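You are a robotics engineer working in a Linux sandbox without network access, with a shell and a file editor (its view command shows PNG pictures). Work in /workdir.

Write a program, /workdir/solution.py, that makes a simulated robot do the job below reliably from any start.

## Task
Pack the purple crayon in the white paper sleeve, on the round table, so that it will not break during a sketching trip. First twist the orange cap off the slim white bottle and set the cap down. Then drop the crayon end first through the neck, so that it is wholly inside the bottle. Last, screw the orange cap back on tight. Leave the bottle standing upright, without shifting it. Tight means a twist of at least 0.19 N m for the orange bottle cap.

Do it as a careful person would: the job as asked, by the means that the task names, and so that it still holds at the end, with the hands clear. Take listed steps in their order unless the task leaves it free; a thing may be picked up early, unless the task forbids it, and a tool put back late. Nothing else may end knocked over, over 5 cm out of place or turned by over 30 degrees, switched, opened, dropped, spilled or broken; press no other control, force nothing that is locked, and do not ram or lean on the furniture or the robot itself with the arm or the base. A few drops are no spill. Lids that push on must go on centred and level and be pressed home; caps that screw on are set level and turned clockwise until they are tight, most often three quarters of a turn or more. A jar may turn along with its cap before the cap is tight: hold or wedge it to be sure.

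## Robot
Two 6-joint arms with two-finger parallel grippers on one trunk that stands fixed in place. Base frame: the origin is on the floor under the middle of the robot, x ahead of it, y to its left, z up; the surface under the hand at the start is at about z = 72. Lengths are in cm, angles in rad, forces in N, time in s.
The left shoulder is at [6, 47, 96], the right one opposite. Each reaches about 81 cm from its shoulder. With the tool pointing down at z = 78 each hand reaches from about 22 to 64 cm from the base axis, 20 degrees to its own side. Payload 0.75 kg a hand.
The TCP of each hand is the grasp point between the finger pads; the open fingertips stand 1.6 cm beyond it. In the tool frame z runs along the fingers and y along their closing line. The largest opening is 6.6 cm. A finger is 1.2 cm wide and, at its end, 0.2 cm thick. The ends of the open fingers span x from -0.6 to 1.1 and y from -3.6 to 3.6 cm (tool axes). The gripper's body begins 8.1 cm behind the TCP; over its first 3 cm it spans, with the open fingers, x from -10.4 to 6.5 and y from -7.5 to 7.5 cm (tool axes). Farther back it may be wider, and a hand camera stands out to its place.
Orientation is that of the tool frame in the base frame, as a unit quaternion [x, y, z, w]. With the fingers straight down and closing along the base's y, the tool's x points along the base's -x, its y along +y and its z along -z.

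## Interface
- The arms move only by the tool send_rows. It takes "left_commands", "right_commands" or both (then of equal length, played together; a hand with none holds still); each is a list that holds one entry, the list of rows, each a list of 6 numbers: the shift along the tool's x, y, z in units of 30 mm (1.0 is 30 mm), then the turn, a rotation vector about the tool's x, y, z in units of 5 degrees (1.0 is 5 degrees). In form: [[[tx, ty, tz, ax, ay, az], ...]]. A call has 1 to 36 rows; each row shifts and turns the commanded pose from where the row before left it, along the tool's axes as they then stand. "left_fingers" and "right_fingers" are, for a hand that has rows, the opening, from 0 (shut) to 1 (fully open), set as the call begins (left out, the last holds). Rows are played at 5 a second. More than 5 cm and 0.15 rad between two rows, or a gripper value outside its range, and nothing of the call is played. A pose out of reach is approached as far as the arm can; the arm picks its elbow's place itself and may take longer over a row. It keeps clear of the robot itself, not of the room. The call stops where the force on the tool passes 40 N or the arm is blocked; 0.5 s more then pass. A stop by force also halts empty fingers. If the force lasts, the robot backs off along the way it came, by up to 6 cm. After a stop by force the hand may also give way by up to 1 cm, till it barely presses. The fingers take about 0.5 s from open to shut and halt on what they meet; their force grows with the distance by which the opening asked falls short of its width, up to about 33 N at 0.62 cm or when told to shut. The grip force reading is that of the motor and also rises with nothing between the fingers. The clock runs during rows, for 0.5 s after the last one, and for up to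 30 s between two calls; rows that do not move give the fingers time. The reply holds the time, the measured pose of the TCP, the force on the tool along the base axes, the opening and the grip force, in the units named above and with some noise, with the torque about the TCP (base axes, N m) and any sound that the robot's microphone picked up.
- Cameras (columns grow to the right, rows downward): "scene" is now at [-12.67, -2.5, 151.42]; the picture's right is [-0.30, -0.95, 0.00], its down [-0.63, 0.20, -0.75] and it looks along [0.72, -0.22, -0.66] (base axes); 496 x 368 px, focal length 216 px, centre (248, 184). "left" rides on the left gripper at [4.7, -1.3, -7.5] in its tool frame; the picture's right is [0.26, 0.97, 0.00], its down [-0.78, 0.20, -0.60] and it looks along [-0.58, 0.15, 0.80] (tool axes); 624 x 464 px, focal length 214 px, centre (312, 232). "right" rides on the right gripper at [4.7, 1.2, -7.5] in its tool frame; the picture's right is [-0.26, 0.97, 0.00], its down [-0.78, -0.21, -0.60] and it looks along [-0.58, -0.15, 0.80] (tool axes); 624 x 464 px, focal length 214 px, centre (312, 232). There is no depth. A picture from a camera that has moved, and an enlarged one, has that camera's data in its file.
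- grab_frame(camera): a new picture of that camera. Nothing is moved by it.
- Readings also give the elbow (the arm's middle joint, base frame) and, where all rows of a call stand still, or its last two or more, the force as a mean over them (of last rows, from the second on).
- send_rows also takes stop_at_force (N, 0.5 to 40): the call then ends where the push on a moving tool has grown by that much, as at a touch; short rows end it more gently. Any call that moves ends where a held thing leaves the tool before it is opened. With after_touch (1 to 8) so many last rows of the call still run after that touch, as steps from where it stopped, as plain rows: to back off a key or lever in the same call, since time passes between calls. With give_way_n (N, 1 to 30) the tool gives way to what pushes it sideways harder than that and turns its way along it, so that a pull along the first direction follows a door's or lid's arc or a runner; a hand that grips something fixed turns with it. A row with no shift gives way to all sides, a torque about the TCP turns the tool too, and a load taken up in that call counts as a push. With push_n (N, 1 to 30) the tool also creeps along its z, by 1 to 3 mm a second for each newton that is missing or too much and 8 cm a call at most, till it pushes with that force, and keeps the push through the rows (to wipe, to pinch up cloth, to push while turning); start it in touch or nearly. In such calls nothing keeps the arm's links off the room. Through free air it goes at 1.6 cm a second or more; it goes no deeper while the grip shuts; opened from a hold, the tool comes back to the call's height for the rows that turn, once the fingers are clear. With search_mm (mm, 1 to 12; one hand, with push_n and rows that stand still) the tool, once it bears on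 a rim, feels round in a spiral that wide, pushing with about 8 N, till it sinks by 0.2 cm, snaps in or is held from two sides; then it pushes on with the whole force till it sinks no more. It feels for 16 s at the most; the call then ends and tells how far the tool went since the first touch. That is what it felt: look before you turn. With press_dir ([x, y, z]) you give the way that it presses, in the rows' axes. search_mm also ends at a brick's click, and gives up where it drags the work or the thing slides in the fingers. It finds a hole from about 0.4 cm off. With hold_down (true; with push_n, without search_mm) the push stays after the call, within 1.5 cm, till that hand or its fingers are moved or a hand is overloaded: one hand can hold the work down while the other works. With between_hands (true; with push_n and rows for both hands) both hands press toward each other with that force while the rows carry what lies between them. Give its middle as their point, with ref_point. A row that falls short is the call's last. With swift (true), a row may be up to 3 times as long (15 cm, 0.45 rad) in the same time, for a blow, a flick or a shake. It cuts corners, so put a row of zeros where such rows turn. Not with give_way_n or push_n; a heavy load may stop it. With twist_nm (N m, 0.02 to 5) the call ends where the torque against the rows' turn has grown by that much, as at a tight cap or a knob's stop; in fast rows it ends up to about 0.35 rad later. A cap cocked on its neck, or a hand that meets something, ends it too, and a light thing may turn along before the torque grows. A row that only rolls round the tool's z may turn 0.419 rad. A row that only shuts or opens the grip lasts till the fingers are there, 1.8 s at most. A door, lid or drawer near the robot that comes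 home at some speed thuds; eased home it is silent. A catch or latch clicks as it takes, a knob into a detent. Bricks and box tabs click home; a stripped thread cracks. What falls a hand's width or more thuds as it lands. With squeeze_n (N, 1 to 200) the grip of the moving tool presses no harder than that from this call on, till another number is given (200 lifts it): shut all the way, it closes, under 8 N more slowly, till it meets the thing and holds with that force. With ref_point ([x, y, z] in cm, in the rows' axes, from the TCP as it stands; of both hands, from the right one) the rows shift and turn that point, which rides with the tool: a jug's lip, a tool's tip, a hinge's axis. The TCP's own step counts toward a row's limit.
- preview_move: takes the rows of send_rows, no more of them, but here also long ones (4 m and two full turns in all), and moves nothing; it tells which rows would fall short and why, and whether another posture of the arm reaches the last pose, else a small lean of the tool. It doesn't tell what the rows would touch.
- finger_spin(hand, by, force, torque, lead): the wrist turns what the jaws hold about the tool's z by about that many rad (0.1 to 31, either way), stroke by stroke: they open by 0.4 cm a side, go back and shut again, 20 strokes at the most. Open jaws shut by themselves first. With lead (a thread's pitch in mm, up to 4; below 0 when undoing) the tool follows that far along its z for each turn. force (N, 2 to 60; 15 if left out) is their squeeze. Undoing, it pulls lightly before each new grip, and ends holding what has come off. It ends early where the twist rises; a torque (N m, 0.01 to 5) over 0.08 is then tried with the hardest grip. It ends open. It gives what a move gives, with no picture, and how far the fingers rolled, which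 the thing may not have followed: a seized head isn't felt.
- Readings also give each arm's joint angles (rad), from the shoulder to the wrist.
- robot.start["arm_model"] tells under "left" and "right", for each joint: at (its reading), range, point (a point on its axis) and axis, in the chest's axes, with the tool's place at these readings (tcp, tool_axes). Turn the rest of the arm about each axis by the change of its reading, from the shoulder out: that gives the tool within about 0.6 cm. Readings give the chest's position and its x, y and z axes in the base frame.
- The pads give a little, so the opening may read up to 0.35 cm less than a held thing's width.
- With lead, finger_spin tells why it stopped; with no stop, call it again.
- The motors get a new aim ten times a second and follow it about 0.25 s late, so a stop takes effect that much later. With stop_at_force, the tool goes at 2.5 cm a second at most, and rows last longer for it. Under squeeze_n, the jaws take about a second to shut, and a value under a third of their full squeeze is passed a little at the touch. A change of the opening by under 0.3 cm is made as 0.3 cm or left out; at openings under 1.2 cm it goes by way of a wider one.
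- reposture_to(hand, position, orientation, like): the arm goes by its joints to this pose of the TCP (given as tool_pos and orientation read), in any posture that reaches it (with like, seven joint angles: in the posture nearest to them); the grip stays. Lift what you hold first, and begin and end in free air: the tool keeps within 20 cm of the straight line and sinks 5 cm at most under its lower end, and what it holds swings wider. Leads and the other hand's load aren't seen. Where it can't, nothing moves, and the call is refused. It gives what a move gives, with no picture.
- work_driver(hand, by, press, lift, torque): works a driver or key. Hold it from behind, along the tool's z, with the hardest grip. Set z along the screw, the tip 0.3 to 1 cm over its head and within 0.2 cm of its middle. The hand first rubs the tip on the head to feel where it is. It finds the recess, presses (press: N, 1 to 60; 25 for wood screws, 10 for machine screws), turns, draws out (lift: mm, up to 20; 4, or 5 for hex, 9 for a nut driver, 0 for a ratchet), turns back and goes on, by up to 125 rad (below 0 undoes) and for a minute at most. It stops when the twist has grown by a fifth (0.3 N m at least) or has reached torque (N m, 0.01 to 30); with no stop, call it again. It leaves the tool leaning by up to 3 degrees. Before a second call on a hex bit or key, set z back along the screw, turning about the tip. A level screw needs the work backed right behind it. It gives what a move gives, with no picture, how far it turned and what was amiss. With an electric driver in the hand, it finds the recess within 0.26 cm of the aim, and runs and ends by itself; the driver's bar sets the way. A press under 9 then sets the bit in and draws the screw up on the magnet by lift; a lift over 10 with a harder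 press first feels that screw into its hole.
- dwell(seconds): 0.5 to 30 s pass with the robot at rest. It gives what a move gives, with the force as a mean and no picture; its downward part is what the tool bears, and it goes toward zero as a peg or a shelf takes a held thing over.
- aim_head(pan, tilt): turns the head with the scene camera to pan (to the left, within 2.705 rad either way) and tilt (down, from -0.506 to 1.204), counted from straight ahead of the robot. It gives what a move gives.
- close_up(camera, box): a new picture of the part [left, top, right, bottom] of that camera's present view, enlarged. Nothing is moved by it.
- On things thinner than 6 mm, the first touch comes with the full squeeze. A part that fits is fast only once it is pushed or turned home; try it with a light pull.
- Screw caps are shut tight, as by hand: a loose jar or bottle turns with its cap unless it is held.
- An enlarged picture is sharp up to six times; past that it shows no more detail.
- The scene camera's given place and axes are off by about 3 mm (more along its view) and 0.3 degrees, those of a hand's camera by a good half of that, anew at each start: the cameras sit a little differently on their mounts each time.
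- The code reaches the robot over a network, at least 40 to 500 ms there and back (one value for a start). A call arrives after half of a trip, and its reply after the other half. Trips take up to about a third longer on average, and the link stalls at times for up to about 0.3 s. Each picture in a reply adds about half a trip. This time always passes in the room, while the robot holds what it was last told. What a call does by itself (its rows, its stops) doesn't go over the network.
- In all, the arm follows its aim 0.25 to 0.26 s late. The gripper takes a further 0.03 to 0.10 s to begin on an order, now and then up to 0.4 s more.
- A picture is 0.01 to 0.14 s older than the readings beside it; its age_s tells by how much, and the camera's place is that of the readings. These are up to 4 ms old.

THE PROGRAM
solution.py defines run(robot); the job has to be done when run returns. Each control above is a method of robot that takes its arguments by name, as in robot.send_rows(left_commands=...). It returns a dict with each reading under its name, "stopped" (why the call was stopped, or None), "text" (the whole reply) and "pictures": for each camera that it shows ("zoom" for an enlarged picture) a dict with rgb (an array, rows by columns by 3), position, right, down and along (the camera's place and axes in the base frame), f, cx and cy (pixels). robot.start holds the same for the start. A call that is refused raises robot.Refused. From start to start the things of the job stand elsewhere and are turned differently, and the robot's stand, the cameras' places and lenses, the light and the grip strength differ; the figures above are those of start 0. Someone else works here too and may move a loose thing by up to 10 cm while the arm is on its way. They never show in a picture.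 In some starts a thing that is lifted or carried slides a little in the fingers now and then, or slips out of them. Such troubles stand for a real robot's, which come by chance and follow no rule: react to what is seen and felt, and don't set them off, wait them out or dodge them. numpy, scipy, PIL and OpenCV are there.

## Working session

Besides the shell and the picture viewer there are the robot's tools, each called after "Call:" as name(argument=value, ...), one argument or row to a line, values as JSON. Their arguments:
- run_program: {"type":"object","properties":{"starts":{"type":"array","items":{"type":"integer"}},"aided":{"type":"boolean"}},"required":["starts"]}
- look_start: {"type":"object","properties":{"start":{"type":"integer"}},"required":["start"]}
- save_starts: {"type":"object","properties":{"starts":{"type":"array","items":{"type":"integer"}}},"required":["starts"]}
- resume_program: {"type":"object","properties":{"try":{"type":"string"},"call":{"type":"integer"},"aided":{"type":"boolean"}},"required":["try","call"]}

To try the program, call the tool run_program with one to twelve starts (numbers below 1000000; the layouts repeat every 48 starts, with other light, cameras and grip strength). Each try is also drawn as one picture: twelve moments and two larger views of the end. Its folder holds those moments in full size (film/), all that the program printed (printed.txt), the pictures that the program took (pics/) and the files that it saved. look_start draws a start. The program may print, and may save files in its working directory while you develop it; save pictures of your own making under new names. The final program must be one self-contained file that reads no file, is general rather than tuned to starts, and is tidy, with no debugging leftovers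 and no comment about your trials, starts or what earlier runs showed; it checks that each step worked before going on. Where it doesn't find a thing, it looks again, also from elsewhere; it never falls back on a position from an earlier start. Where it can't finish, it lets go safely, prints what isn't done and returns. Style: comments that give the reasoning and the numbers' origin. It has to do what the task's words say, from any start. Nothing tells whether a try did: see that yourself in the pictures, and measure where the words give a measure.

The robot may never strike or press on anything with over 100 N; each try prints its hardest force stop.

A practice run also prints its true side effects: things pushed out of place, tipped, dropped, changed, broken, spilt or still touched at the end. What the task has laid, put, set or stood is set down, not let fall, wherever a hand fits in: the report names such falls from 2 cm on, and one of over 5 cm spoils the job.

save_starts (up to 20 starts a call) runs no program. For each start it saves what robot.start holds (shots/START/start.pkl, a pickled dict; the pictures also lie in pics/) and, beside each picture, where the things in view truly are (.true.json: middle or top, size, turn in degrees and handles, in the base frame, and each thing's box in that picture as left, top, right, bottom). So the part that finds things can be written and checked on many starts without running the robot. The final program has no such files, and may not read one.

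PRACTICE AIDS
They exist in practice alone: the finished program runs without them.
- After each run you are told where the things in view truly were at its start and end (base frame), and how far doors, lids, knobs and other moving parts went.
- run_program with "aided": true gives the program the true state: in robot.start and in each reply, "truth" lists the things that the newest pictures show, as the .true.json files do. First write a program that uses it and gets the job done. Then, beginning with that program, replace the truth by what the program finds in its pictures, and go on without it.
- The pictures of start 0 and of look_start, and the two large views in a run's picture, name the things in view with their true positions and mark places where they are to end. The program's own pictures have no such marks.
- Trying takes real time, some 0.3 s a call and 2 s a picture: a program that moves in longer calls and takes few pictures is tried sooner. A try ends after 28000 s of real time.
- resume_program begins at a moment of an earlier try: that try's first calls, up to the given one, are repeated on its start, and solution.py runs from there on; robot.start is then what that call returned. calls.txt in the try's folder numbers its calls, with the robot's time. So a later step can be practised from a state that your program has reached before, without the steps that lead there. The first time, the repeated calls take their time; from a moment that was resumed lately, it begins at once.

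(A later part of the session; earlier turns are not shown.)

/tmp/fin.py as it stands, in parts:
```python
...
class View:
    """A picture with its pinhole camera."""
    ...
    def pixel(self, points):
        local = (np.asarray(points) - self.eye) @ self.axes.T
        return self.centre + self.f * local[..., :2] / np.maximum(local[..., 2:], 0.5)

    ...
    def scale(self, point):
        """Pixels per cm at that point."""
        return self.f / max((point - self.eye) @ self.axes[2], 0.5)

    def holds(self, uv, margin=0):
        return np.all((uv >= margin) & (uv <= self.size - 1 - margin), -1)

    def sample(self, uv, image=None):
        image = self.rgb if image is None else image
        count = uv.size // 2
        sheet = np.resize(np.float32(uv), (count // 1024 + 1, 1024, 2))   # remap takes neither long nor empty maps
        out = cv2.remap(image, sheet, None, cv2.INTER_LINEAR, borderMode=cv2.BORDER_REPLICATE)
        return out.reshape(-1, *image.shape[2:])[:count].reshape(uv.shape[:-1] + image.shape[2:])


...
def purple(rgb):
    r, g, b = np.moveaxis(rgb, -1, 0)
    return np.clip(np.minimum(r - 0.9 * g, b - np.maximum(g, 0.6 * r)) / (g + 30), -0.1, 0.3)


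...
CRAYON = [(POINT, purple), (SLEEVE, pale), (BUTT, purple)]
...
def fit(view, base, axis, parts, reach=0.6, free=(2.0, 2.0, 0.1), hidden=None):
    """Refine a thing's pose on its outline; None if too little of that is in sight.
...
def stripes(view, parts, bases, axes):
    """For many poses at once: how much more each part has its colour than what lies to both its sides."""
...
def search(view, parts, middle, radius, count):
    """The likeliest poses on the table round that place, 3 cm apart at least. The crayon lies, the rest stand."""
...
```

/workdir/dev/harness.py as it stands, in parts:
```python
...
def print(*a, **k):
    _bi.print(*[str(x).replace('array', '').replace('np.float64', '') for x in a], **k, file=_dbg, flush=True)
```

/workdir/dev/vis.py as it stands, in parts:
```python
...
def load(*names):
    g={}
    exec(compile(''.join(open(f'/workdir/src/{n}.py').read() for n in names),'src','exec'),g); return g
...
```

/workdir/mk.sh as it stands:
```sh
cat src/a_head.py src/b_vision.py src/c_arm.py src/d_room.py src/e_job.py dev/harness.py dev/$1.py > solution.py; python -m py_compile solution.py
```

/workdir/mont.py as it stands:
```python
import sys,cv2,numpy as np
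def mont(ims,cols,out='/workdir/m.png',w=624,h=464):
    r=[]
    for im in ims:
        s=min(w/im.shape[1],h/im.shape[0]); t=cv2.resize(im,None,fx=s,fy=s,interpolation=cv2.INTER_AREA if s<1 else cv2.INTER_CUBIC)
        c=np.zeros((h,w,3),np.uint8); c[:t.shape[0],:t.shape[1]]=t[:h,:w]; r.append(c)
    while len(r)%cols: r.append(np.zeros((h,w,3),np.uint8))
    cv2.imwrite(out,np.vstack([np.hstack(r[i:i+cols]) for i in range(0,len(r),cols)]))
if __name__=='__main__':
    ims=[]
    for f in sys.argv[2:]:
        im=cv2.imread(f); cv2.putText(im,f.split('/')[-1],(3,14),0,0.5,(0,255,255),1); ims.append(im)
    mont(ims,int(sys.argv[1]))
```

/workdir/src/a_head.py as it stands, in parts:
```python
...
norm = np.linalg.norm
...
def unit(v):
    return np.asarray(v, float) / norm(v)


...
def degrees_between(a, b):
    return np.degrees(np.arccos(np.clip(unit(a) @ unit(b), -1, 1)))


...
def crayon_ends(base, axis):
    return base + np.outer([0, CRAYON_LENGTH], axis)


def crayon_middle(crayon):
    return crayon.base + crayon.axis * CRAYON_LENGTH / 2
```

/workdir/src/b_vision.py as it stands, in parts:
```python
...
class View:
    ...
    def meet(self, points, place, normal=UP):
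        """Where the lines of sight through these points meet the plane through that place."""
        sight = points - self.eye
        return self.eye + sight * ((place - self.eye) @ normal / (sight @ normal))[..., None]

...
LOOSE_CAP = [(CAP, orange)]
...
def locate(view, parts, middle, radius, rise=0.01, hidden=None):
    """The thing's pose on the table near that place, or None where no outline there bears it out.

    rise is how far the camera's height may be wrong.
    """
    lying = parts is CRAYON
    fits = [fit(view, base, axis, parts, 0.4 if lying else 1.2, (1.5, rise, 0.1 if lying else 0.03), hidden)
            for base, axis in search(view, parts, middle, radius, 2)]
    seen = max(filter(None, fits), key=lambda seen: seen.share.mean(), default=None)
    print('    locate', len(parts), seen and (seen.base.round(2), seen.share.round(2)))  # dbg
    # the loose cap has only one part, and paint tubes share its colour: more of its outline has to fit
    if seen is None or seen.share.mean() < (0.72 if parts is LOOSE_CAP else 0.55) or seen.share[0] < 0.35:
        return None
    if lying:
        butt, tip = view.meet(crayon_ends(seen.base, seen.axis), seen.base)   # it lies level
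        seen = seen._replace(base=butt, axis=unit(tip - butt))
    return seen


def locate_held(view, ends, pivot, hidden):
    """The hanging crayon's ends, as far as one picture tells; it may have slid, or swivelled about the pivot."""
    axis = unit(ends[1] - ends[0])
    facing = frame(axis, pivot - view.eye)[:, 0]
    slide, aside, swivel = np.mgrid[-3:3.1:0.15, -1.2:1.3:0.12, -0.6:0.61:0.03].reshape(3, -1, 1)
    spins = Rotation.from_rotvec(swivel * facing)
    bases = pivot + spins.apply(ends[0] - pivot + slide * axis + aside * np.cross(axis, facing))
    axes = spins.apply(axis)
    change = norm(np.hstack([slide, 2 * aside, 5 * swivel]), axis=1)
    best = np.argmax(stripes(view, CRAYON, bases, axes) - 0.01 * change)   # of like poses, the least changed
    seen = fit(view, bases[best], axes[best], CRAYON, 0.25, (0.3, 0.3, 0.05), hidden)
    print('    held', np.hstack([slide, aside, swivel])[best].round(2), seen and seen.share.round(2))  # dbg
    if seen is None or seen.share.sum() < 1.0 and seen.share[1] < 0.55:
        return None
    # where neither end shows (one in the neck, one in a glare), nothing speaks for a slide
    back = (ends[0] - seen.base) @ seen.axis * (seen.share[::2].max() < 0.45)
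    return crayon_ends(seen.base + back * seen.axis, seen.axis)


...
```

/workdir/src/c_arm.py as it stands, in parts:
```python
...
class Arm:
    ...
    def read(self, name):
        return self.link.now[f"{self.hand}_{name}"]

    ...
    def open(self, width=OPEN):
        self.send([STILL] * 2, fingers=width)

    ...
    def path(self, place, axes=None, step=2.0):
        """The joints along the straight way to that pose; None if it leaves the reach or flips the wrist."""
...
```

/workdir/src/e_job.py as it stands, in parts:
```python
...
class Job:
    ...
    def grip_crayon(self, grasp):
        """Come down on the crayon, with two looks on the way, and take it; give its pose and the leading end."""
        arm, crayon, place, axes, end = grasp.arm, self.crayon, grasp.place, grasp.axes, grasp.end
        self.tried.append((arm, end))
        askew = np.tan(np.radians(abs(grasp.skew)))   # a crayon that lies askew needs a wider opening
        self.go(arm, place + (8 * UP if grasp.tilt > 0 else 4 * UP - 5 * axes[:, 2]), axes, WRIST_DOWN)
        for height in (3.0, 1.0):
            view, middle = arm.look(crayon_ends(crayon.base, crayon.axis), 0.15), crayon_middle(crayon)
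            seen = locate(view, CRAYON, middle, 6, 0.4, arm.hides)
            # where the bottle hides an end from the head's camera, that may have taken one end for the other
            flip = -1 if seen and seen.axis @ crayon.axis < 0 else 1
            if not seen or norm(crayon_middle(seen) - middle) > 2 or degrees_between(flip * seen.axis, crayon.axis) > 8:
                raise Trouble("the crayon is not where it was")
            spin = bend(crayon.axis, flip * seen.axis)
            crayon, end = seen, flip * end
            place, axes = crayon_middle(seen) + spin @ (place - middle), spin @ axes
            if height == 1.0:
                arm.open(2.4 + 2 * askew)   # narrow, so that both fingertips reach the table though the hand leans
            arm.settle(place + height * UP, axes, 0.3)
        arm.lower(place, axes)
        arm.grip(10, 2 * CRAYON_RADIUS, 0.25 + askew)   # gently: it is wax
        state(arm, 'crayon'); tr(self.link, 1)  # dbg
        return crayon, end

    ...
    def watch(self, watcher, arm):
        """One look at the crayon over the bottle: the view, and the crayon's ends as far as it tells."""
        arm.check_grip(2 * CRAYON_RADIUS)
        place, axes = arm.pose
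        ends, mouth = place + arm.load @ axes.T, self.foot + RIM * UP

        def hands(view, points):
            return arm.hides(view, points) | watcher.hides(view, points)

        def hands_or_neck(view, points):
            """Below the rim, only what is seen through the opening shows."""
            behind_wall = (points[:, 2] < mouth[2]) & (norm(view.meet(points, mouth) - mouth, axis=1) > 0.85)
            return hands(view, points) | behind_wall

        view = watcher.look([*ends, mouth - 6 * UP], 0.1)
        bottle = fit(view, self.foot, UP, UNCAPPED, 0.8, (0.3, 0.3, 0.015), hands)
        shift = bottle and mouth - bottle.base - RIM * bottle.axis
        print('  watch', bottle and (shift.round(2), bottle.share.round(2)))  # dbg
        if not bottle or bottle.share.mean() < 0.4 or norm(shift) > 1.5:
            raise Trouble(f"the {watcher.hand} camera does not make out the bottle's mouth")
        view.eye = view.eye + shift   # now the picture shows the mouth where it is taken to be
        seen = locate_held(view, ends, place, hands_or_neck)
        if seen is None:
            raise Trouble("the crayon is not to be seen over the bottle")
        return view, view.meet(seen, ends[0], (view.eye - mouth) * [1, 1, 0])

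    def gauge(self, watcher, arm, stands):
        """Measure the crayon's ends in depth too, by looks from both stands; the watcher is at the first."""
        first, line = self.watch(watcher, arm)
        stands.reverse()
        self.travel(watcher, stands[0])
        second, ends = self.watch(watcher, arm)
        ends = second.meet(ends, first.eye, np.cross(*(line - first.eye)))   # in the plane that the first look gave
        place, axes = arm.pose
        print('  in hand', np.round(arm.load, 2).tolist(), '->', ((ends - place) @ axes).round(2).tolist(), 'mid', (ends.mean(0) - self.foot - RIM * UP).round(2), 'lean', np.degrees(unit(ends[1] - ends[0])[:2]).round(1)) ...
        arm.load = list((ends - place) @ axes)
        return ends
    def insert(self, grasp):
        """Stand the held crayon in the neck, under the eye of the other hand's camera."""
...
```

```bash
cd /workdir && cat > dev/an74.py <<'EOF'
import sys,glob; sys.path.insert(0,'/workdir/dev')
from vis import *
from multiprocessing import Pool
g=load('a_head','b_vision'); globals().update({k:v for k,v in g.items() if k[0]!='_'})
cv2.setNumThreads(1)
def one(f):
    out=[]; log=pickle.load(open(f,'rb')); cr=None; k0=0
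    for i,(n,_,k,r) in enumerate(log):
        if n!='close_up' or k['camera']!='scene': continue
        view=View(r['pictures']['zoom'])
        if view.f<500: continue
        cr=next((t for t in r.get('truth',[]) if t['name']=='crayon'),None)
        for base,axis in search(view,CRAYON,np.array([46.,0,72]),45,3):
            s=fit(view,base,axis,CRAYON,0.4,(1.5,0.01,0.1))
            if s is None: continue
            mid=s.base+4.6*s.axis
            d=99 if cr is None else norm(mid[:2]-cr['centre'][:2])
            flip=cr is not None and s.axis[:2]@[np.cos(np.radians(cr['yaw'])),np.sin(np.radians(cr['yaw']))]<0
            line=view.sample(view.pixel(s.base+np.outer(np.arange(-1.5,10.8,0.1),s.axis)))
            st=[stripes(view,[p],s.base[None],s.axis[None])[0] for p in CRAYON]
            out.append(dict(run=f[5:-8],i=i,scale=view.scale(mid),mid=mid,share=s.share,d=d,flip=flip,z=cr and cr['centre'][2],line=line,st=np.array(st),whole=view.holds(view.pixel(crayon_ends(s.base,s.axis))).all()))
    return out
if __name__=='__main__':
    with Pool() as p: R=sum(p.map(one,sorted(glob.glob('runs/0[3-9]*/log.pkl')),1),[])
    pickle.dump(R,open('dev/cands.pkl','wb')); print(len(R))
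EOF
time OMP_NUM_THREADS=1 timeout 560 python dev/an74.py
cat > dev/an75.py <<'EOF'
import sys; sys.path.insert(0,'/workdir/dev')
from vis import *
np.set_printoptions(suppress=True,precision=2,linewidth=200)
g=load('a_head','b_vision'); purple=g['purple']; pale=g['pale']
R=[r for r in pickle.load(open('dev/cands.pkl','rb')) if r['whole']]
best={}
for r in R:
    if r['d']<2 and r['z']<73:
        k=r['run'],r['i']
        if k not in best or r['share'].mean()>best[k]['share'].mean(): best[k]=r
T=list(best.values()); F=[r for r in R if r['d']>=9 and '145' not in r['run']]
s=np.arange(-1.5,10.8,0.1)
def feat(r):
    p=purple(r['line']); sl=r['line'][(s>1.5)&(s<7)]; m=np.median(sl,0)
    return np.array([*r['share'],p[(s>7.65)&(s<8.85)].mean(),p[(s>0.05)&(s<0.45)].mean(),*r['st'],m[2]/m[0],m[1]/m[0]])
print(len(T),len(F),sum(r['flip'] for r in T))
print('share0 1 2, corePoint coreButt, st0 1 2, b/r g/r')
for n,S in (('T',T),('F',F),('F high',[r for r in F if r['share'][1]>0.55])):
    X=np.array([feat(r) for r in S]); print(n,len(S)); print(np.percentile(X,[0,1,5,50,95,99,100],axis=0))
print('true, low'); [print(r['run'],r['i'],feat(r),round(r['d'],1),r['flip']) for r in T if r['share'][1]<.8 or max(feat(r)[3:5])<.15 or r['flip']]
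print('false, high'); [print(r['run'],r['i'],r['mid'],feat(r)) for r in F if r['share'][1]>=.5 and max(feat(r)[3:5])>0.1]
EOF
python dev/an75.py
```

```text
4440
1101 380 74
share0 1 2, corePoint coreButt, st0 1 2, b/r g/r
T 1101
[[ 0.    0.19  0.   -0.1  -0.1  -0.02 -0.05 -0.06  0.8   0.82]
 [ 0.09  0.47  0.   -0.04 -0.01  0.03  0.09 -0.01  0.84  0.92]
 [ 0.27  0.88  0.43  0.02  0.03  0.05  0.13  0.11  0.86  0.94]
 [ 0.8   1.    0.83  0.23  0.21  0.26  0.3   0.27  0.96  0.99]
 [ 1.    1.    1.    0.3   0.3   0.3   0.3   0.3   1.04  1.04]
 [ 1.    1.    1.    0.3   0.3   0.3   0.3   0.3   1.08  1.06]
 [ 1.    1.    1.    0.3   0.3   0.3   0.3   0.3   1.34  1.22]]
F 380
[[ 0.    0.    0.   -0.1  -0.1  -0.07 -0.06 -0.1   0.18  0.11]
 [ 0.    0.    0.   -0.1  -0.1  -0.06 -0.05 -0.05  0.19  0.11]
 [ 0.    0.04  0.   -0.1  -0.1  -0.04 -0.04 -0.02  0.26  0.18]
 [ 0.5   0.28  0.4   0.07  0.09  0.03 -0.01  0.06  0.93  0.9 ]
 [ 0.78  0.55  1.    0.24  0.25  0.2   0.    0.26  1.66  1.42]
 [ 1.    0.89  1.    0.28  0.27  0.23  0.02  0.29  1.71  1.45]
 [ 1.    0.93  1.    0.3   0.29  0.28  0.05  0.3   1.78  1.48]]
F high 17
[[ 0.25  0.56  0.   -0.1  -0.1  -0.07 -0.03 -0.04  0.29  0.27]
 [ 0.26  0.56  0.   -0.1  -0.1  -0.07 -0.03 -0.03  0.3   0.27]
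 [ 0.32  0.57  0.   -0.1  -0.1  -0.04 -0.02 -0.03  0.33  0.28]
 [ 0.55  0.62  0.5   0.11 -0.1   0.11 -0.   -0.    0.4   0.3 ]
 [ 0.75  0.93  1.    0.16  0.15  0.14  0.    0.13  0.8   0.79]
 [ 0.75  0.93  1.    0.17  0.18  0.15  0.01  0.17  0.83  0.82]
 [ 0.75  0.93  1.    0.17  0.19  0.15  0.01  0.17  0.83  0.83]]
true, low
030_start16 4 [0.67 0.89 1.   0.02 0.25 0.08 0.28 0.26 0.96 0.98] 0.7 True
030_start4 7 [ 0.4   1.    0.67 -0.09  0.01  0.01  0.29  0.1   0.92  0.98] 1.4 True
031_start10 3 [0.67 1.   1.   0.13 0.17 0.12 0.29 0.18 0.98 0.99] 0.3 True
031_start13 42 [ 0.8   0.24  0.33  0.21  0.02  0.24  0.06 -0.02  1.09  1.03] 0.2 False
031_start20 6 [0.6  1.   1.   0.04 0.3  0.09 0.3  0.3  0.85 0.94] 1.1 True
031_start23 3 [0.4  0.94 1.   0.02 0.26 0.07 0.27 0.15 0.95 0.99] 0.8 True
031_start23 291 [0.3  0.97 0.43 0.05 0.24 0.09 0.24 0.26 0.97 1.  ] 1.0 True
031_start24 3 [0.4  0.93 1.   0.01 0.26 0.06 0.23 0.28 0.84 0.93] 1.3 True
031_start24 6 [0.4  0.94 1.   0.01 0.25 0.05 0.23 0.28 0.84 0.94] 1.4 True
031_start25 3 [ 0.33  1.    1.   -0.02  0.19  0.07  0.29  0.23  0.94  0.99] 1.9 True
031_start25 6 [0.4  1.   0.33 0.03 0.19 0.09 0.29 0.21 0.94 0.99] 1.7 True
031_start26 3 [ 0.4   1.    0.67 -0.01  0.18  0.07  0.29  0.23  0.85  0.92] 1.0 True
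031_start26 6 [0.4  1.   0.67 0.02 0.17 0.08 0.29 0.2  0.86 0.92] 0.7 True
032_start23 6 [0.4  0.94 0.75 0.01 0.27 0.08 0.29 0.19 0.96 1.  ] 1.0 True
032_start24 3 [0.4  0.94 1.   0.   0.27 0.06 0.23 0.29 0.86 0.94] 1.5 True
032_start24 6 [0.4  0.94 1.   0.   0.25 0.06 0.23 0.3  0.86 0.94] 1.5 True
033_start29 4 [0.43 0.95 1.   0.04 0.21 0.1  0.29 0.2  0.89 0.95] 0.7 True
033_start30 3 [ 0.33  0.94  1.   -0.    0.27  0.06  0.3   0.3   0.86  0.94] 1.5 True
033_start31 6 [ 0.5   0.94  0.75  0.05 -0.02  0.08  0.29  0.08  0.95  0.98] 0.7 False
033_start32 3 [0.4  1.   0.67 0.14 0.14 0.14 0.21 0.15 0.99 1.  ] 0.8 True
033_start32 6 [ 0.2   1.    1.    0.04 -0.    0.07  0.21  0.08  0.99  1.  ] 0.7 False
033_start32 25 [0.38 0.97 0.67 0.01 0.12 0.09 0.22 0.2  1.   1.  ] 1.5 True
033_start33 3 [0.6  0.93 1.   0.08 0.   0.1  0.29 0.1  0.98 0.99] 0.8 False
033_start33 6 [ 0.5   0.88  1.   -0.01  0.21  0.06  0.3   0.25  0.97  0.99] 0.9 True
033_start54 3 [0.8  1.   1.   0.07 0.15 0.06 0.12 0.16 0.98 1.  ] 1.2 True
033_start54 6 [1.   1.   0.5  0.06 0.15 0.07 0.11 0.16 0.97 1.  ] 1.4 True
036_start75 5 [0.8  0.94 1.   0.06 0.2  0.1  0.29 0.22 0.91 0.94] 0.7 True
037_start0 5 [0.5  0.93 0.67 0.05 0.18 0.07 0.1  0.2  0.99 1.  ] 0.9 True
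037_start31 5 [0.6  1.   1.   0.05 0.2  0.1  0.29 0.2  0.95 0.98] 1.4 True
037_start53 3 [ 0.4   1.    1.   -0.02  0.27  0.06  0.29  0.28  0.95  0.98] 1.1 True
037_start53 5 [ 0.4   1.    0.67 -0.01  0.27  0.06  0.29  0.29  0.95  0.98] 1.1 True
037_start55 3 [ 0.4   1.    1.   -0.04  0.19  0.05  0.3   0.25  0.89  0.97] 1.4 True
037_start55 5 [ 0.5   1.    1.   -0.05  0.17  0.05  0.3   0.23  0.89  0.97] 1.4 True
037_start55 35 [ 0.67  0.34  0.    0.2  -0.1   0.18 -0.05 -0.    1.19  1.22] 0.4 False
037_start57 5 [ 0.2   0.94  1.   -0.04  0.18  0.04  0.3   0.23  1.03  1.04] 1.2 True
038_start53 3 [ 0.5   1.    1.   -0.01  0.27  0.06  0.29  0.26  0.95  0.98] 1.1 True
038_start53 65 [0.18 0.47 1.   0.15 0.09 0.12 0.04 0.14 0.9  0.98] 0.7 False
038_start53 107 [0.67 0.9  0.29 0.09 0.22 0.12 0.29 0.24 0.95 0.98] 0.2 True
039_start54 3 [0.6  1.   0.5  0.03 0.11 0.05 0.11 0.15 0.98 1.  ] 1.5 True
039_start54 5 [1.   1.   0.67 0.12 0.09 0.13 0.11 0.11 0.97 1.  ] 0.6 False
039_start61 61 [0.8  0.28 0.   0.18 0.04 0.23 0.01 0.   1.15 1.05] 0.9 False
040_start61 60 [ 0.9   0.29  0.    0.18 -0.    0.21  0.01 -0.04  1.21  1.07] 0.7 False
041_start5 94 [1.   0.9  1.   0.04 0.25 0.14 0.21 0.21 1.01 1.01] 0.9 True
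041_start9 5 [0.25 0.94 1.   0.02 0.24 0.08 0.26 0.3  0.95 0.99] 1.0 True
041_start9 127 [ 0.5   0.89  1.   -0.02  0.13  0.07  0.16  0.17  0.98  1.  ] 0.6 True
042_start48 3 [0.5  0.94 1.   0.12 0.05 0.13 0.12 0.11 0.95 0.98] 0.7 False
042_start48 5 [0.4  1.   1.   0.04 0.16 0.07 0.11 0.18 0.96 0.99] 0.9 True
042_start48 62 [0.5  0.41 0.67 0.22 0.19 0.21 0.05 0.25 0.94 0.98] 0.6 False
042_start48 134 [ 0.8   0.59  0.    0.26  0.    0.24  0.05 -0.02  0.86  0.97] 0.6 False
042_start52 6 [0.6  1.   1.   0.12 0.01 0.13 0.29 0.1  0.92 0.96] 0.4 False
043_start13 42 [ 0.8   0.21  0.29  0.21  0.02  0.24  0.06 -0.01  1.09  1.03] 0.2 False
043_start17 5 [1.   1.   0.75 0.14 0.14 0.17 0.3  0.15 0.93 0.99] 0.4 False
043_start17 116 [ 0.4   1.    0.67  0.07 -0.01  0.11  0.29  0.09  0.95  1.  ] 0.8 False
043_start17 134 [0.5  1.   1.   0.04 0.16 0.09 0.3  0.17 0.94 0.99] 0.7 True
043_start17 152 [ 0.8   1.    1.    0.07 -0.01  0.1   0.29  0.08  0.94  1.  ] 0.8 False
043_start17 188 [ 0.6   1.    1.    0.06 -0.03  0.09  0.29  0.07  0.94  1.  ] 0.9 False
043_start17 206 [0.8  1.   0.5  0.11 0.05 0.13 0.3  0.13 0.94 1.  ] 0.7 False
043_start17 224 [ 0.33  1.    1.   -0.07 -0.01  0.04  0.29  0.09  0.94  1.  ] 1.3 True
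044_start13 42 [0.78 0.29 0.38 0.23 0.01 0.25 0.04 0.   1.12 1.04] 0.0 False
044_start13 88 [0.9  0.21 0.33 0.19 0.   0.24 0.05 0.01 1.05 1.01] 0.3 False
044_start17 5 [0.5  0.94 1.   0.03 0.17 0.08 0.3  0.17 0.94 1.  ] 0.7 True
045_start100 3 [ 0.5   0.95  1.   -0.08  0.19  0.04  0.3   0.25  0.93  0.97] 1.9 True
045_start102 3 [0.6  0.88 1.   0.   0.02 0.06 0.28 0.11 1.06 1.04] 1.8 False
045_start102 5 [0.5  0.88 0.75 0.   0.01 0.06 0.28 0.11 1.05 1.04] 1.8 False
045_start105 3 [0.25 1.   1.   0.01 0.25 0.08 0.3  0.3  0.94 0.97] 1.6 True
045_start105 5 [0.4  1.   1.   0.01 0.29 0.08 0.3  0.29 0.95 0.97] 1.6 True
045_start97 99 [0.33 1.   0.8  0.   0.16 0.09 0.3  0.18 0.99 1.  ] 1.2 True
045_start97 100 [ 0.46  1.    0.83 -0.    0.15  0.09  0.3   0.19  0.98  0.99] 1.2 True
045_start97 103 [ 0.27  1.    0.8  -0.01  0.15  0.09  0.3   0.19  0.98  1.  ] 1.2 True
045_start97 110 [ 0.2   1.    0.83 -0.01  0.14  0.09  0.3   0.17  0.98  0.99] 1.2 True
045_start97 112 [ 0.4   1.    0.5  -0.04  0.12  0.06  0.3   0.14  0.98  1.  ] 1.2 True
045_start97 113 [ 0.33  1.    0.8  -0.    0.14  0.09  0.3   0.18  0.99  1.  ] 1.2 True
045_start97 114 [ 0.27  1.    0.83 -0.    0.15  0.09  0.3   0.17  0.97  0.99] 1.2 True
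045_start97 117 [ 0.33  0.94  0.5  -0.03  0.14  0.06  0.3   0.15  0.98  1.  ] 1.2 True
045_start97 121 [ 0.5   0.94  0.67 -0.04  0.11  0.06  0.3   0.12  0.99  1.  ] 1.2 True
045_start98 3 [1.   0.94 1.   0.04 0.07 0.13 0.19 0.15 1.   1.  ] 0.3 True
045_start98 5 [1.   0.89 1.   0.03 0.07 0.13 0.19 0.15 1.   1.  ] 0.3 True
047_start69 3 [0.75 1.   1.   0.01 0.27 0.07 0.3  0.3  0.89 0.94] 0.7 True
058_start117 3 [1.   0.93 1.   0.14 0.02 0.17 0.29 0.11 0.99 1.02] 0.8 False
058_start117 79 [1.   0.68 0.25 0.19 0.   0.25 0.19 0.01 1.04 1.04] 0.9 False
058_start60 3 [0.4  0.76 0.67 0.01 0.01 0.02 0.17 0.1  0.84 0.87] 0.9 False
058_start60 4 [0.69 0.68 0.4  0.1  0.27 0.14 0.12 0.09 0.87 0.87] 1.2 True
058_start60 5 [1.   0.81 0.67 0.03 0.11 0.13 0.12 0.09 0.8  0.82] 1.0 True
058_start60 22 [0.5  0.76 0.75 0.   0.27 0.07 0.16 0.3  0.92 0.94] 1.0 False
058_start60 53 [0.5  0.49 0.83 0.24 0.25 0.25 0.15 0.3  0.93 0.96] 0.9 False
058_start60 54 [0.9  0.51 0.2  0.23 0.25 0.27 0.16 0.29 0.94 0.96] 1.0 False
058_start60 58 [0.5  0.5  1.   0.23 0.25 0.25 0.16 0.3  0.94 0.96] 1.0 False
058_start60 100 [0.5  0.47 1.   0.24 0.23 0.25 0.16 0.29 0.92 0.96] 0.9 False
058_start60 101 [0.4  0.5  0.83 0.23 0.24 0.25 0.16 0.29 0.92 0.96] 0.9 False
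058_start60 102 [0.8  0.54 0.57 0.23 0.25 0.26 0.16 0.29 0.94 0.96] 1.0 False
058_start60 103 [0.4  0.49 1.   0.24 0.25 0.25 0.17 0.29 0.92 0.96] 0.9 False
058_start60 104 [0.58 0.5  0.71 0.24 0.24 0.25 0.16 0.29 0.93 0.96] 0.9 False
058_start60 105 [0.64 0.53 0.62 0.23 0.26 0.27 0.16 0.3  0.93 0.96] 1.0 False
058_start60 106 [0.6  0.54 1.   0.24 0.26 0.27 0.17 0.3  0.92 0.96] 0.9 False
058_start60 108 [0.58 0.5  0.83 0.24 0.24 0.24 0.17 0.28 0.93 0.96] 0.9 False
059_start107 42 [ 0.82  0.38  0.29  0.12 -0.01  0.2   0.11 -0.05  1.05  0.99] 1.4 False
059_start108 101 [ 0.67  0.9   0.    0.14 -0.09  0.19  0.26 -0.04  0.89  0.96] 1.0 False
059_start108 107 [ 0.    0.96  0.43 -0.09  0.2  -0.02  0.3   0.26  0.88  0.96] 1.7 True
059_start109 3 [1.   1.   0.67 0.06 0.11 0.11 0.29 0.13 1.08 1.07] 0.4 False
059_start109 5 [1.   1.   0.75 0.07 0.11 0.12 0.29 0.14 1.08 1.06] 0.4 False
059_start109 42 [ 1.    0.19  0.5   0.16 -0.05  0.2   0.   -0.04  1.34  1.18] 0.3 False
059_start111 3 [0.8  1.   0.67 0.02 0.18 0.1  0.28 0.18 0.94 0.99] 0.3 True
059_start112 3 [ 0.5   0.89  1.   -0.01  0.19  0.06  0.3   0.23  0.99  1.03] 1.6 True
060_start114 3 [0.67 0.94 1.   0.01 0.01 0.04 0.28 0.11 1.03 1.  ] 1.0 False
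060_start114 5 [0.5  1.   1.   0.04 0.02 0.06 0.29 0.12 1.03 1.  ] 0.9 False
060_start115 3 [ 0.33  1.    1.   -0.08  0.03  0.03  0.3   0.12  0.94  0.97] 1.8 True
060_start118 3 [ 0.5   1.    0.75  0.04 -0.01  0.07  0.28  0.08  0.97  1.  ] 0.9 False
060_start118 5 [1.   0.94 0.5  0.11 0.09 0.11 0.3  0.17 0.97 0.99] 0.6 False
060_start118 64 [1.   0.56 1.   0.22 0.18 0.25 0.15 0.24 0.99 1.01] 0.3 False
060_start119 3 [0.6  1.   1.   0.05 0.25 0.1  0.29 0.18 0.95 0.97] 0.7 True
060_start119 5 [0.6  1.   1.   0.01 0.26 0.07 0.3  0.28 0.94 0.97] 1.1 True
060_start120 3 [0.25 0.93 1.   0.08 0.   0.08 0.26 0.1  1.   1.  ] 0.5 False
060_start120 5 [0.25 0.93 1.   0.08 0.   0.09 0.26 0.1  1.01 1.  ] 0.5 False
060_start121 3 [ 0.2   0.94  0.67 -0.09  0.01  0.03  0.28  0.1   0.98  1.  ] 1.6 True
060_start121 5 [ 0.5   1.    0.75 -0.02  0.17  0.08  0.29  0.25  0.98  1.  ] 1.3 True
060_start121 64 [ 0.09  0.51  0.62  0.01  0.2  -0.02  0.09  0.28  0.97  0.99] 0.8 False
060_start122 3 [0.4  0.88 0.5  0.04 0.12 0.08 0.15 0.12 0.98 1.  ] 0.3 True
060_start122 4 [ 0.38  0.97  0.    0.09  0.13  0.1   0.15 -0.02  0.98  0.99] 0.7 True
060_start122 5 [ 0.33  0.94  1.    0.09 -0.01  0.08  0.15  0.05  0.98  0.99] 0.9 False
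060_start122 6 [0.   1.   0.8  0.13 0.13 0.03 0.16 0.2  0.98 0.99] 0.5 False
060_start122 7 [0.27 1.   0.8  0.14 0.12 0.04 0.16 0.18 0.98 0.99] 0.6 False
060_start122 8 [0.6  1.   0.   0.03 0.08 0.08 0.14 0.03 0.98 1.  ] 1.0 True
060_start122 9 [0.   1.   1.   0.14 0.14 0.05 0.16 0.2  0.98 0.99] 0.5 False
060_start122 10 [0.11 1.   0.8  0.15 0.13 0.05 0.16 0.19 0.98 0.99] 0.5 False
060_start122 14 [0.1  1.   1.   0.14 0.13 0.04 0.16 0.2  0.98 0.99] 0.5 False
060_start122 15 [0.2  1.   0.8  0.14 0.14 0.05 0.16 0.2  0.98 0.99] 0.5 False
060_start122 51 [0.8  0.88 0.67 0.02 0.11 0.08 0.14 0.11 0.98 0.99] 0.4 True
060_start122 52 [0.17 1.   1.   0.15 0.13 0.04 0.16 0.19 0.98 0.99] 0.5 False
060_start122 53 [0.11 1.   0.8  0.14 0.15 0.05 0.16 0.2  0.98 0.99] 0.5 False
060_start122 55 [0.8  0.94 0.5  0.03 0.11 0.07 0.14 0.04 0.98 1.  ] 0.9 True
060_start122 57 [0.11 1.   0.8  0.14 0.12 0.05 0.16 0.19 0.98 0.99] 0.6 False
060_start122 61 [0.   1.   1.   0.15 0.12 0.04 0.16 0.19 0.98 0.99] 0.5 False
060_start122 62 [0.2  0.97 0.8  0.15 0.13 0.04 0.16 0.19 0.98 0.99] 0.5 False
060_start122 83 [ 0.33  0.94  1.    0.07 -0.01  0.07  0.15  0.03  0.98  1.  ] 0.9 False
060_start122 84 [0.5  1.   0.4  0.06 0.18 0.09 0.16 0.05 0.98 0.99] 0.9 True
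060_start122 85 [0.11 1.   0.8  0.15 0.12 0.05 0.16 0.19 0.98 0.99] 0.6 False
060_start122 86 [0.17 1.   1.   0.08 0.01 0.02 0.14 0.07 0.98 1.  ] 0.7 False
060_start122 88 [0.3  1.   0.8  0.14 0.13 0.05 0.16 0.19 0.97 0.99] 0.5 False
060_start122 91 [0.17 1.   0.8  0.14 0.14 0.04 0.16 0.2  0.98 0.99] 0.5 False
060_start122 92 [0.11 0.97 1.   0.14 0.11 0.05 0.16 0.18 0.98 0.99] 0.6 False
060_start122 96 [0.33 1.   0.33 0.07 0.18 0.08 0.15 0.04 0.98 0.99] 0.9 True
060_start122 107 [0.33 1.   0.8  0.15 0.15 0.05 0.15 0.2  0.98 0.99] 0.5 False
060_start122 128 [0.11 0.94 1.   0.14 0.11 0.04 0.16 0.17 0.98 0.99] 0.6 False
060_start122 133 [0.17 1.   1.   0.14 0.11 0.04 0.16 0.17 0.98 0.99] 0.6 False
060_start122 176 [0.11 1.   1.   0.14 0.11 0.03 0.16 0.17 0.98 0.99] 0.6 False
060_start122 177 [0.   1.   1.   0.14 0.11 0.04 0.16 0.17 0.98 0.99] 0.6 False
060_start122 178 [0.11 0.94 1.   0.14 0.13 0.04 0.16 0.19 0.98 0.99] 0.6 False
060_start122 179 [0.   1.   1.   0.14 0.12 0.04 0.16 0.18 0.98 0.99] 0.6 False
060_start122 181 [ 0.4   0.94  0.67  0.09 -0.01  0.09  0.15  0.05  0.98  1.  ] 0.8 False
060_start122 182 [0.09 0.97 1.   0.13 0.11 0.04 0.16 0.16 0.98 0.99] 0.6 False
060_start122 184 [ 0.5   0.82  1.    0.08 -0.    0.02  0.13  0.05  0.98  0.99] 0.8 False
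060_start122 186 [0.11 1.   0.8  0.14 0.12 0.05 0.16 0.19 0.98 0.99] 0.6 False
060_start122 190 [0.17 1.   0.8  0.13 0.14 0.04 0.16 0.2  0.98 0.99] 0.5 False
060_start122 191 [0.11 1.   0.8  0.14 0.14 0.05 0.16 0.2  0.98 0.99] 0.5 False
060_start122 197 [0.09 1.   1.   0.14 0.12 0.04 0.16 0.18 0.98 0.99] 0.6 False
060_start122 198 [0.25 1.   1.   0.14 0.13 0.04 0.16 0.18 0.98 0.99] 0.5 False
060_start122 201 [ 0.25  0.94  0.75  0.1  -0.01  0.08  0.15  0.04  0.98  1.  ] 0.9 False
060_start122 202 [0.   1.   1.   0.14 0.13 0.04 0.16 0.2  0.98 0.99] 0.5 False
060_start122 205 [0.6  0.94 0.   0.03 0.08 0.08 0.14 0.03 0.98 1.  ] 0.9 True
060_start122 207 [0.18 1.   0.8  0.14 0.14 0.05 0.16 0.2  0.98 0.99] 0.5 False
060_start122 209 [0.4  0.95 0.6  0.02 0.25 0.06 0.17 0.24 0.97 0.99] 0.9 True
060_start122 211 [0.27 1.   0.8  0.14 0.13 0.05 0.16 0.19 0.98 0.99] 0.5 False
false, high
031_start10 6 [66.55  0.76 72.39] [ 1.    0.55  1.   -0.1   0.13 -0.   -0.    0.12  0.43  0.33]
033_start27 3 [65.4   8.99 72.42] [ 0.67  0.5   1.   -0.1   0.12 -0.03 -0.    0.16  0.46  0.38]
035_start27 3 [65.39  9.   72.42] [ 0.67  0.55  1.   -0.1   0.12 -0.03 -0.    0.16  0.45  0.37]
035_start27 5 [65.59  9.03 72.43] [ 0.67  0.5   0.67 -0.1   0.13 -0.03 -0.    0.1   0.44  0.36]
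039_start61 5 [68.28  5.05 72.42] [ 0.67  0.5   1.   -0.1   0.11 -0.02  0.    0.11  0.42  0.33]
041_start5 86 [ 73.58 -39.53  72.43] [ 0.    0.5   1.   -0.1   0.24 -0.   -0.02  0.2   1.01  0.99]
041_start5 172 [ 72.63 -39.84  72.35] [ 0.75  0.57  0.    0.16 -0.1   0.06 -0.03 -0.    0.79  0.78]
041_start5 236 [ 72.66 -39.84  72.35] [ 0.75  0.62  0.    0.17 -0.1   0.07 -0.02 -0.    0.83  0.83]
042_start52 4 [66.03  0.95 72.44] [ 0.5   0.5   1.   -0.1   0.11 -0.    0.    0.08  0.45  0.35]
045_start102 3 [67.78  8.98 72.43] [ 0.5   0.5   0.67 -0.04  0.17  0.   -0.    0.13  0.53  0.39]
045_start104 5 [65.66  9.03 72.41] [ 0.5   0.54  0.5  -0.1   0.12  0.   -0.    0.1   0.45  0.34]
045_start97 4 [69.59  4.85 72.43] [ 0.33  0.56  1.   -0.1   0.12 -0.03 -0.    0.12  0.41  0.29]
045_start97 39 [70.12  4.78 72.44] [ 0.17  0.5   0.67 -0.1   0.14 -0.02  0.    0.17  0.41  0.31]
045_start97 120 [69.63  4.78 72.43] [ 0.5   0.5   0.4   0.13 -0.1   0.15 -0.   -0.    0.4   0.3 ]
045_start99 56 [68.54  4.69 72.43] [ 0.62  0.63  0.67  0.1  -0.1   0.12  0.   -0.    0.37  0.29]
045_start99 225 [68.64  4.69 72.36] [ 0.89  0.52  1.    0.1  -0.1   0.12 -0.   -0.    0.38  0.29]
046_start97 4 [70.15  4.81 72.44] [ 0.67  0.5   0.   -0.1   0.11 -0.04  0.    0.06  0.4   0.29]
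047_start69 3 [64.49  8.46 72.43] [ 0.67  0.5   1.   -0.07  0.11  0.01 -0.    0.1   0.43  0.35]
047_start69 5 [64.34  8.5  72.42] [ 0.67  0.5   1.   -0.1   0.11  0.   -0.    0.11  0.42  0.32]
058_start117 5 [ 70.5  -39.23  72.44] [ 0.25  0.62  1.   -0.03  0.19 -0.04  0.01 -0.03  0.29  0.36]
058_start60 3 [64.01  8.73 72.35] [ 0.75  0.5   0.33 -0.1   0.11 -0.   -0.    0.1   0.45  0.34]
059_start106 3 [66.71  1.49 72.45] [ 0.5   0.5   1.   -0.1   0.12 -0.    0.    0.16  0.44  0.34]
059_start113 22 [63.23  4.01 72.33] [ 0.56  0.6   0.5   0.12 -0.1   0.13  0.   -0.02  0.39  0.29]
059_start113 42 [63.25  4.01 72.33] [ 0.64  0.6   0.5   0.13 -0.1   0.11 -0.   -0.02  0.39  0.29]
059_start113 130 [62.81  4.   72.37] [ 0.56  0.93  0.    0.11 -0.1   0.14 -0.   -0.    0.4   0.29]
059_start113 131 [63.02  3.99 72.42] [ 0.6   0.88  0.    0.11 -0.1   0.13 -0.   -0.01  0.4   0.3 ]
059_start113 137 [62.9   3.98 72.45] [ 0.55  0.93  0.67  0.11 -0.1   0.14  0.   -0.    0.4   0.3 ]
059_start113 142 [63.    4.   72.32] [ 0.55  0.93  0.    0.13 -0.1   0.15 -0.   -0.    0.4   0.3 ]
059_start113 143 [62.49  4.   72.44] [ 0.5   0.93  0.5   0.13 -0.1   0.14  0.   -0.    0.41  0.31]
059_start113 197 [63.08  4.01 72.45] [ 0.33  0.88  0.5  -0.1   0.14 -0.03  0.    0.17  0.4   0.3 ]
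059_start113 197 [63.32  4.01 72.4 ] [ 0.56  0.76  0.    0.1  -0.08  0.11  0.   -0.    0.39  0.28]
060_start114 3 [69.26  5.11 72.45] [ 0.5   0.5   1.   -0.1   0.11 -0.   -0.    0.16  0.5   0.36]
060_start114 5 [69.28  5.14 72.45] [ 0.5   0.5   1.   -0.1   0.11 -0.02 -0.    0.14  0.47  0.35]
060_start116 239 [70.03  4.72 72.35] [ 0.44  0.5   0.4   0.16 -0.1   0.17  0.   -0.    0.46  0.35]
060_start118 5 [66.06  8.41 72.45] [ 0.5   0.58  0.67 -0.09  0.12  0.   -0.    0.09  0.43  0.32]
060_start119 5 [ 73.07 -39.84  72.45] [ 0.    0.54  0.5  -0.1   0.16 -0.   -0.    0.1   1.18  0.67]
060_start120 123 [66.8   8.58 72.42] [ 0.33  0.52  0.6  -0.1   0.15 -0.   -0.    0.2   0.49  0.41]
060_start121 3 [61.27  5.43 72.39] [ 0.75  0.5   1.    0.06  0.12  0.04 -0.    0.14  0.49  0.37]
real	2m17.298s
user	4m15.136s
sys	0m10.558s
```

```bash
cd /workdir && python - <<'EOF'
p='src/b_vision.py'; s=open(p).read()
old=s[s.index("    # the loose cap has only one part"):s.index("def locate_held")]
new='''    if seen is None:
        return None
    # the loose cap has only one part, and paint tubes share its colour: more of its outline has to fit
    found = seen.share.mean() >= (0.72 if parts is LOOSE_CAP else 0.55) and seen.share[0] >= 0.35
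    if lying:
        butt, tip = view.meet(crayon_ends(seen.base, seen.axis), seen.base)   # it lies level
        seen = seen._replace(base=butt, axis=unit(tip - butt))
        # the sun may burn its ends out, so a sleeve that fits well will do; but that must be white, not red
        red, green, _ = np.median(view.sample(view.pixel(np.linspace(butt, tip, 20))), 0)
        found = (found or seen.share[1] >= 0.8) and green > 0.7 * red
    return seen if found else None


'''
s=s.replace(old,new); open(p,'w').write(s)
EOF
cat > dev/an76.py <<'EOF'
import pickle,numpy as np
np.set_printoptions(suppress=True,precision=2,linewidth=200)
R=[r for r in pickle.load(open('dev/cands.pkl','rb')) if r['whole']]
best={}
for r in R:
    if r['d']<2 and r['z']<73:
        k=r['run'],r['i']
        if k not in best or r['share'].mean()>best[k]['share'].mean(): best[k]=r
T=list(best.values()); F=[r for r in R if r['d']>=9 and '145' not in r['run']]; M=[r for r in R if 2<=r['d']<9 and r['z']<73]
old=lambda r:r['share'].mean()>=.55 and r['share'][0]>=.35
def new(r):
    m=np.median(r['line'][15:108],0); return (old(r) or r['share'][1]>=.8) and m[1]>.7*m[0]
for n,f in (('old',old),('new',new)): print(n,'true rej',sum(not f(r) for r in T),len(T),'false acc',sum(f(r) for r in F),len(F),'misfit acc',sum(f(r) for r in M),len(M))
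for r in [r for r in F+M if new(r)][:25]: print(r['run'],r['i'],round(r['scale']),r['mid'],r['share'],round(r['d'],1))
EOF
python dev/an76.py; sh mk.sh full
```

```text
old true rej 95 1101 false acc 47 380 misfit acc 25 726
new true rej 13 1101 false acc 3 380 misfit acc 75 726
037_start57 5 5 [ 74.29 -36.79  72.42] [0.5  0.21 1.  ] 61.4
038_start53 3 5 [ 73.99 -37.13  72.44] [0.5  0.29 1.  ] 51.9
038_start53 5 5 [ 74.06 -36.96  72.46] [0.4 0.4 1. ] 51.8
031_start25 7 12 [42.6  -5.42 72.42] [0.2  0.97 0.6 ] 2.1
031_start25 61 12 [42.61 -5.37 72.47] [0.27 1.   0.8 ] 2.0
031_start25 106 12 [42.6  -5.37 72.48] [0.27 0.94 0.8 ] 2.0
031_start25 108 12 [42.55 -5.41 72.51] [0.27 0.97 0.8 ] 2.1
033_start30 6 6 [44.57 11.2  72.44] [0.5  1.   0.67] 2.0
033_start31 3 6 [28.52  7.36 72.44] [0. 1. 1.] 2.3
033_start31 6 6 [28.64  7.48 72.43] [0. 1. 1.] 2.2
033_start31 148 13 [28.86  7.6  72.53] [0.2  1.   0.83] 2.0
033_start31 152 13 [28.83  7.56 72.5 ] [0.2  1.   0.83] 2.1
033_start31 175 14 [28.85  7.57 72.5 ] [0.2  1.   0.83] 2.0
033_start51 3 6 [51.17  7.75 72.44] [0.   0.93 1.  ] 2.3
033_start51 6 6 [51.14  7.73 72.44] [0.25 0.88 0.67] 2.2
036_start1 5 13 [ 51.44 -10.99  72.43] [0.25 1.   0.4 ] 2.2
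036_start1 7 13 [ 51.39 -11.04  72.51] [0.18 1.   0.6 ] 2.2
036_start1 23 13 [ 51.44 -10.99  72.44] [0.3 1.  0.8] 2.2
036_start1 39 13 [ 51.86 -10.81  72.48] [0.36 1.   0.8 ] 2.2
036_start1 40 13 [ 51.81 -10.77  72.51] [0.33 1.   0.8 ] 2.2
036_start1 56 13 [ 51.86 -10.72  72.42] [0.2 1.  0.6] 2.2
036_start1 57 13 [ 51.82 -10.78  72.51] [0.38 1.   0.67] 2.2
036_start1 61 13 [ 51.81 -10.79  72.52] [0.42 1.   0.6 ] 2.2
036_start1 103 13 [ 51.86 -10.73  72.42] [0.3 1.  0.5] 2.2
036_start1 104 13 [ 51.82 -10.75  72.47] [0.3 1.  0.6] 2.2
```

```bash
cd /workdir && python - <<'EOF'
p='src/e_job.py'; s=open(p).read()
old='''            # where the bottle hides an end from the head's camera, that may have taken one end for the other
            flip = -1 if seen and seen.axis @ crayon.axis < 0 else 1
            if not seen or norm(crayon_middle(seen) - middle) > 2 or degrees_between(flip * seen.axis, crayon.axis) > 8:
'''
new='''            # an earlier look may have taken one end for the other, which shifts the middle by a good cm
            flip, near = (-1, 3) if seen and seen.axis @ crayon.axis < 0 else (1, 2)
            if (not seen or norm(crayon_middle(seen) - middle) > near
                    or degrees_between(flip * seen.axis, crayon.axis) > 8):
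'''
assert old in s
s=s.replace(old,new); open(p,'w').write(s)
EOF
sh mk.sh full
```

```text
(no output)
```

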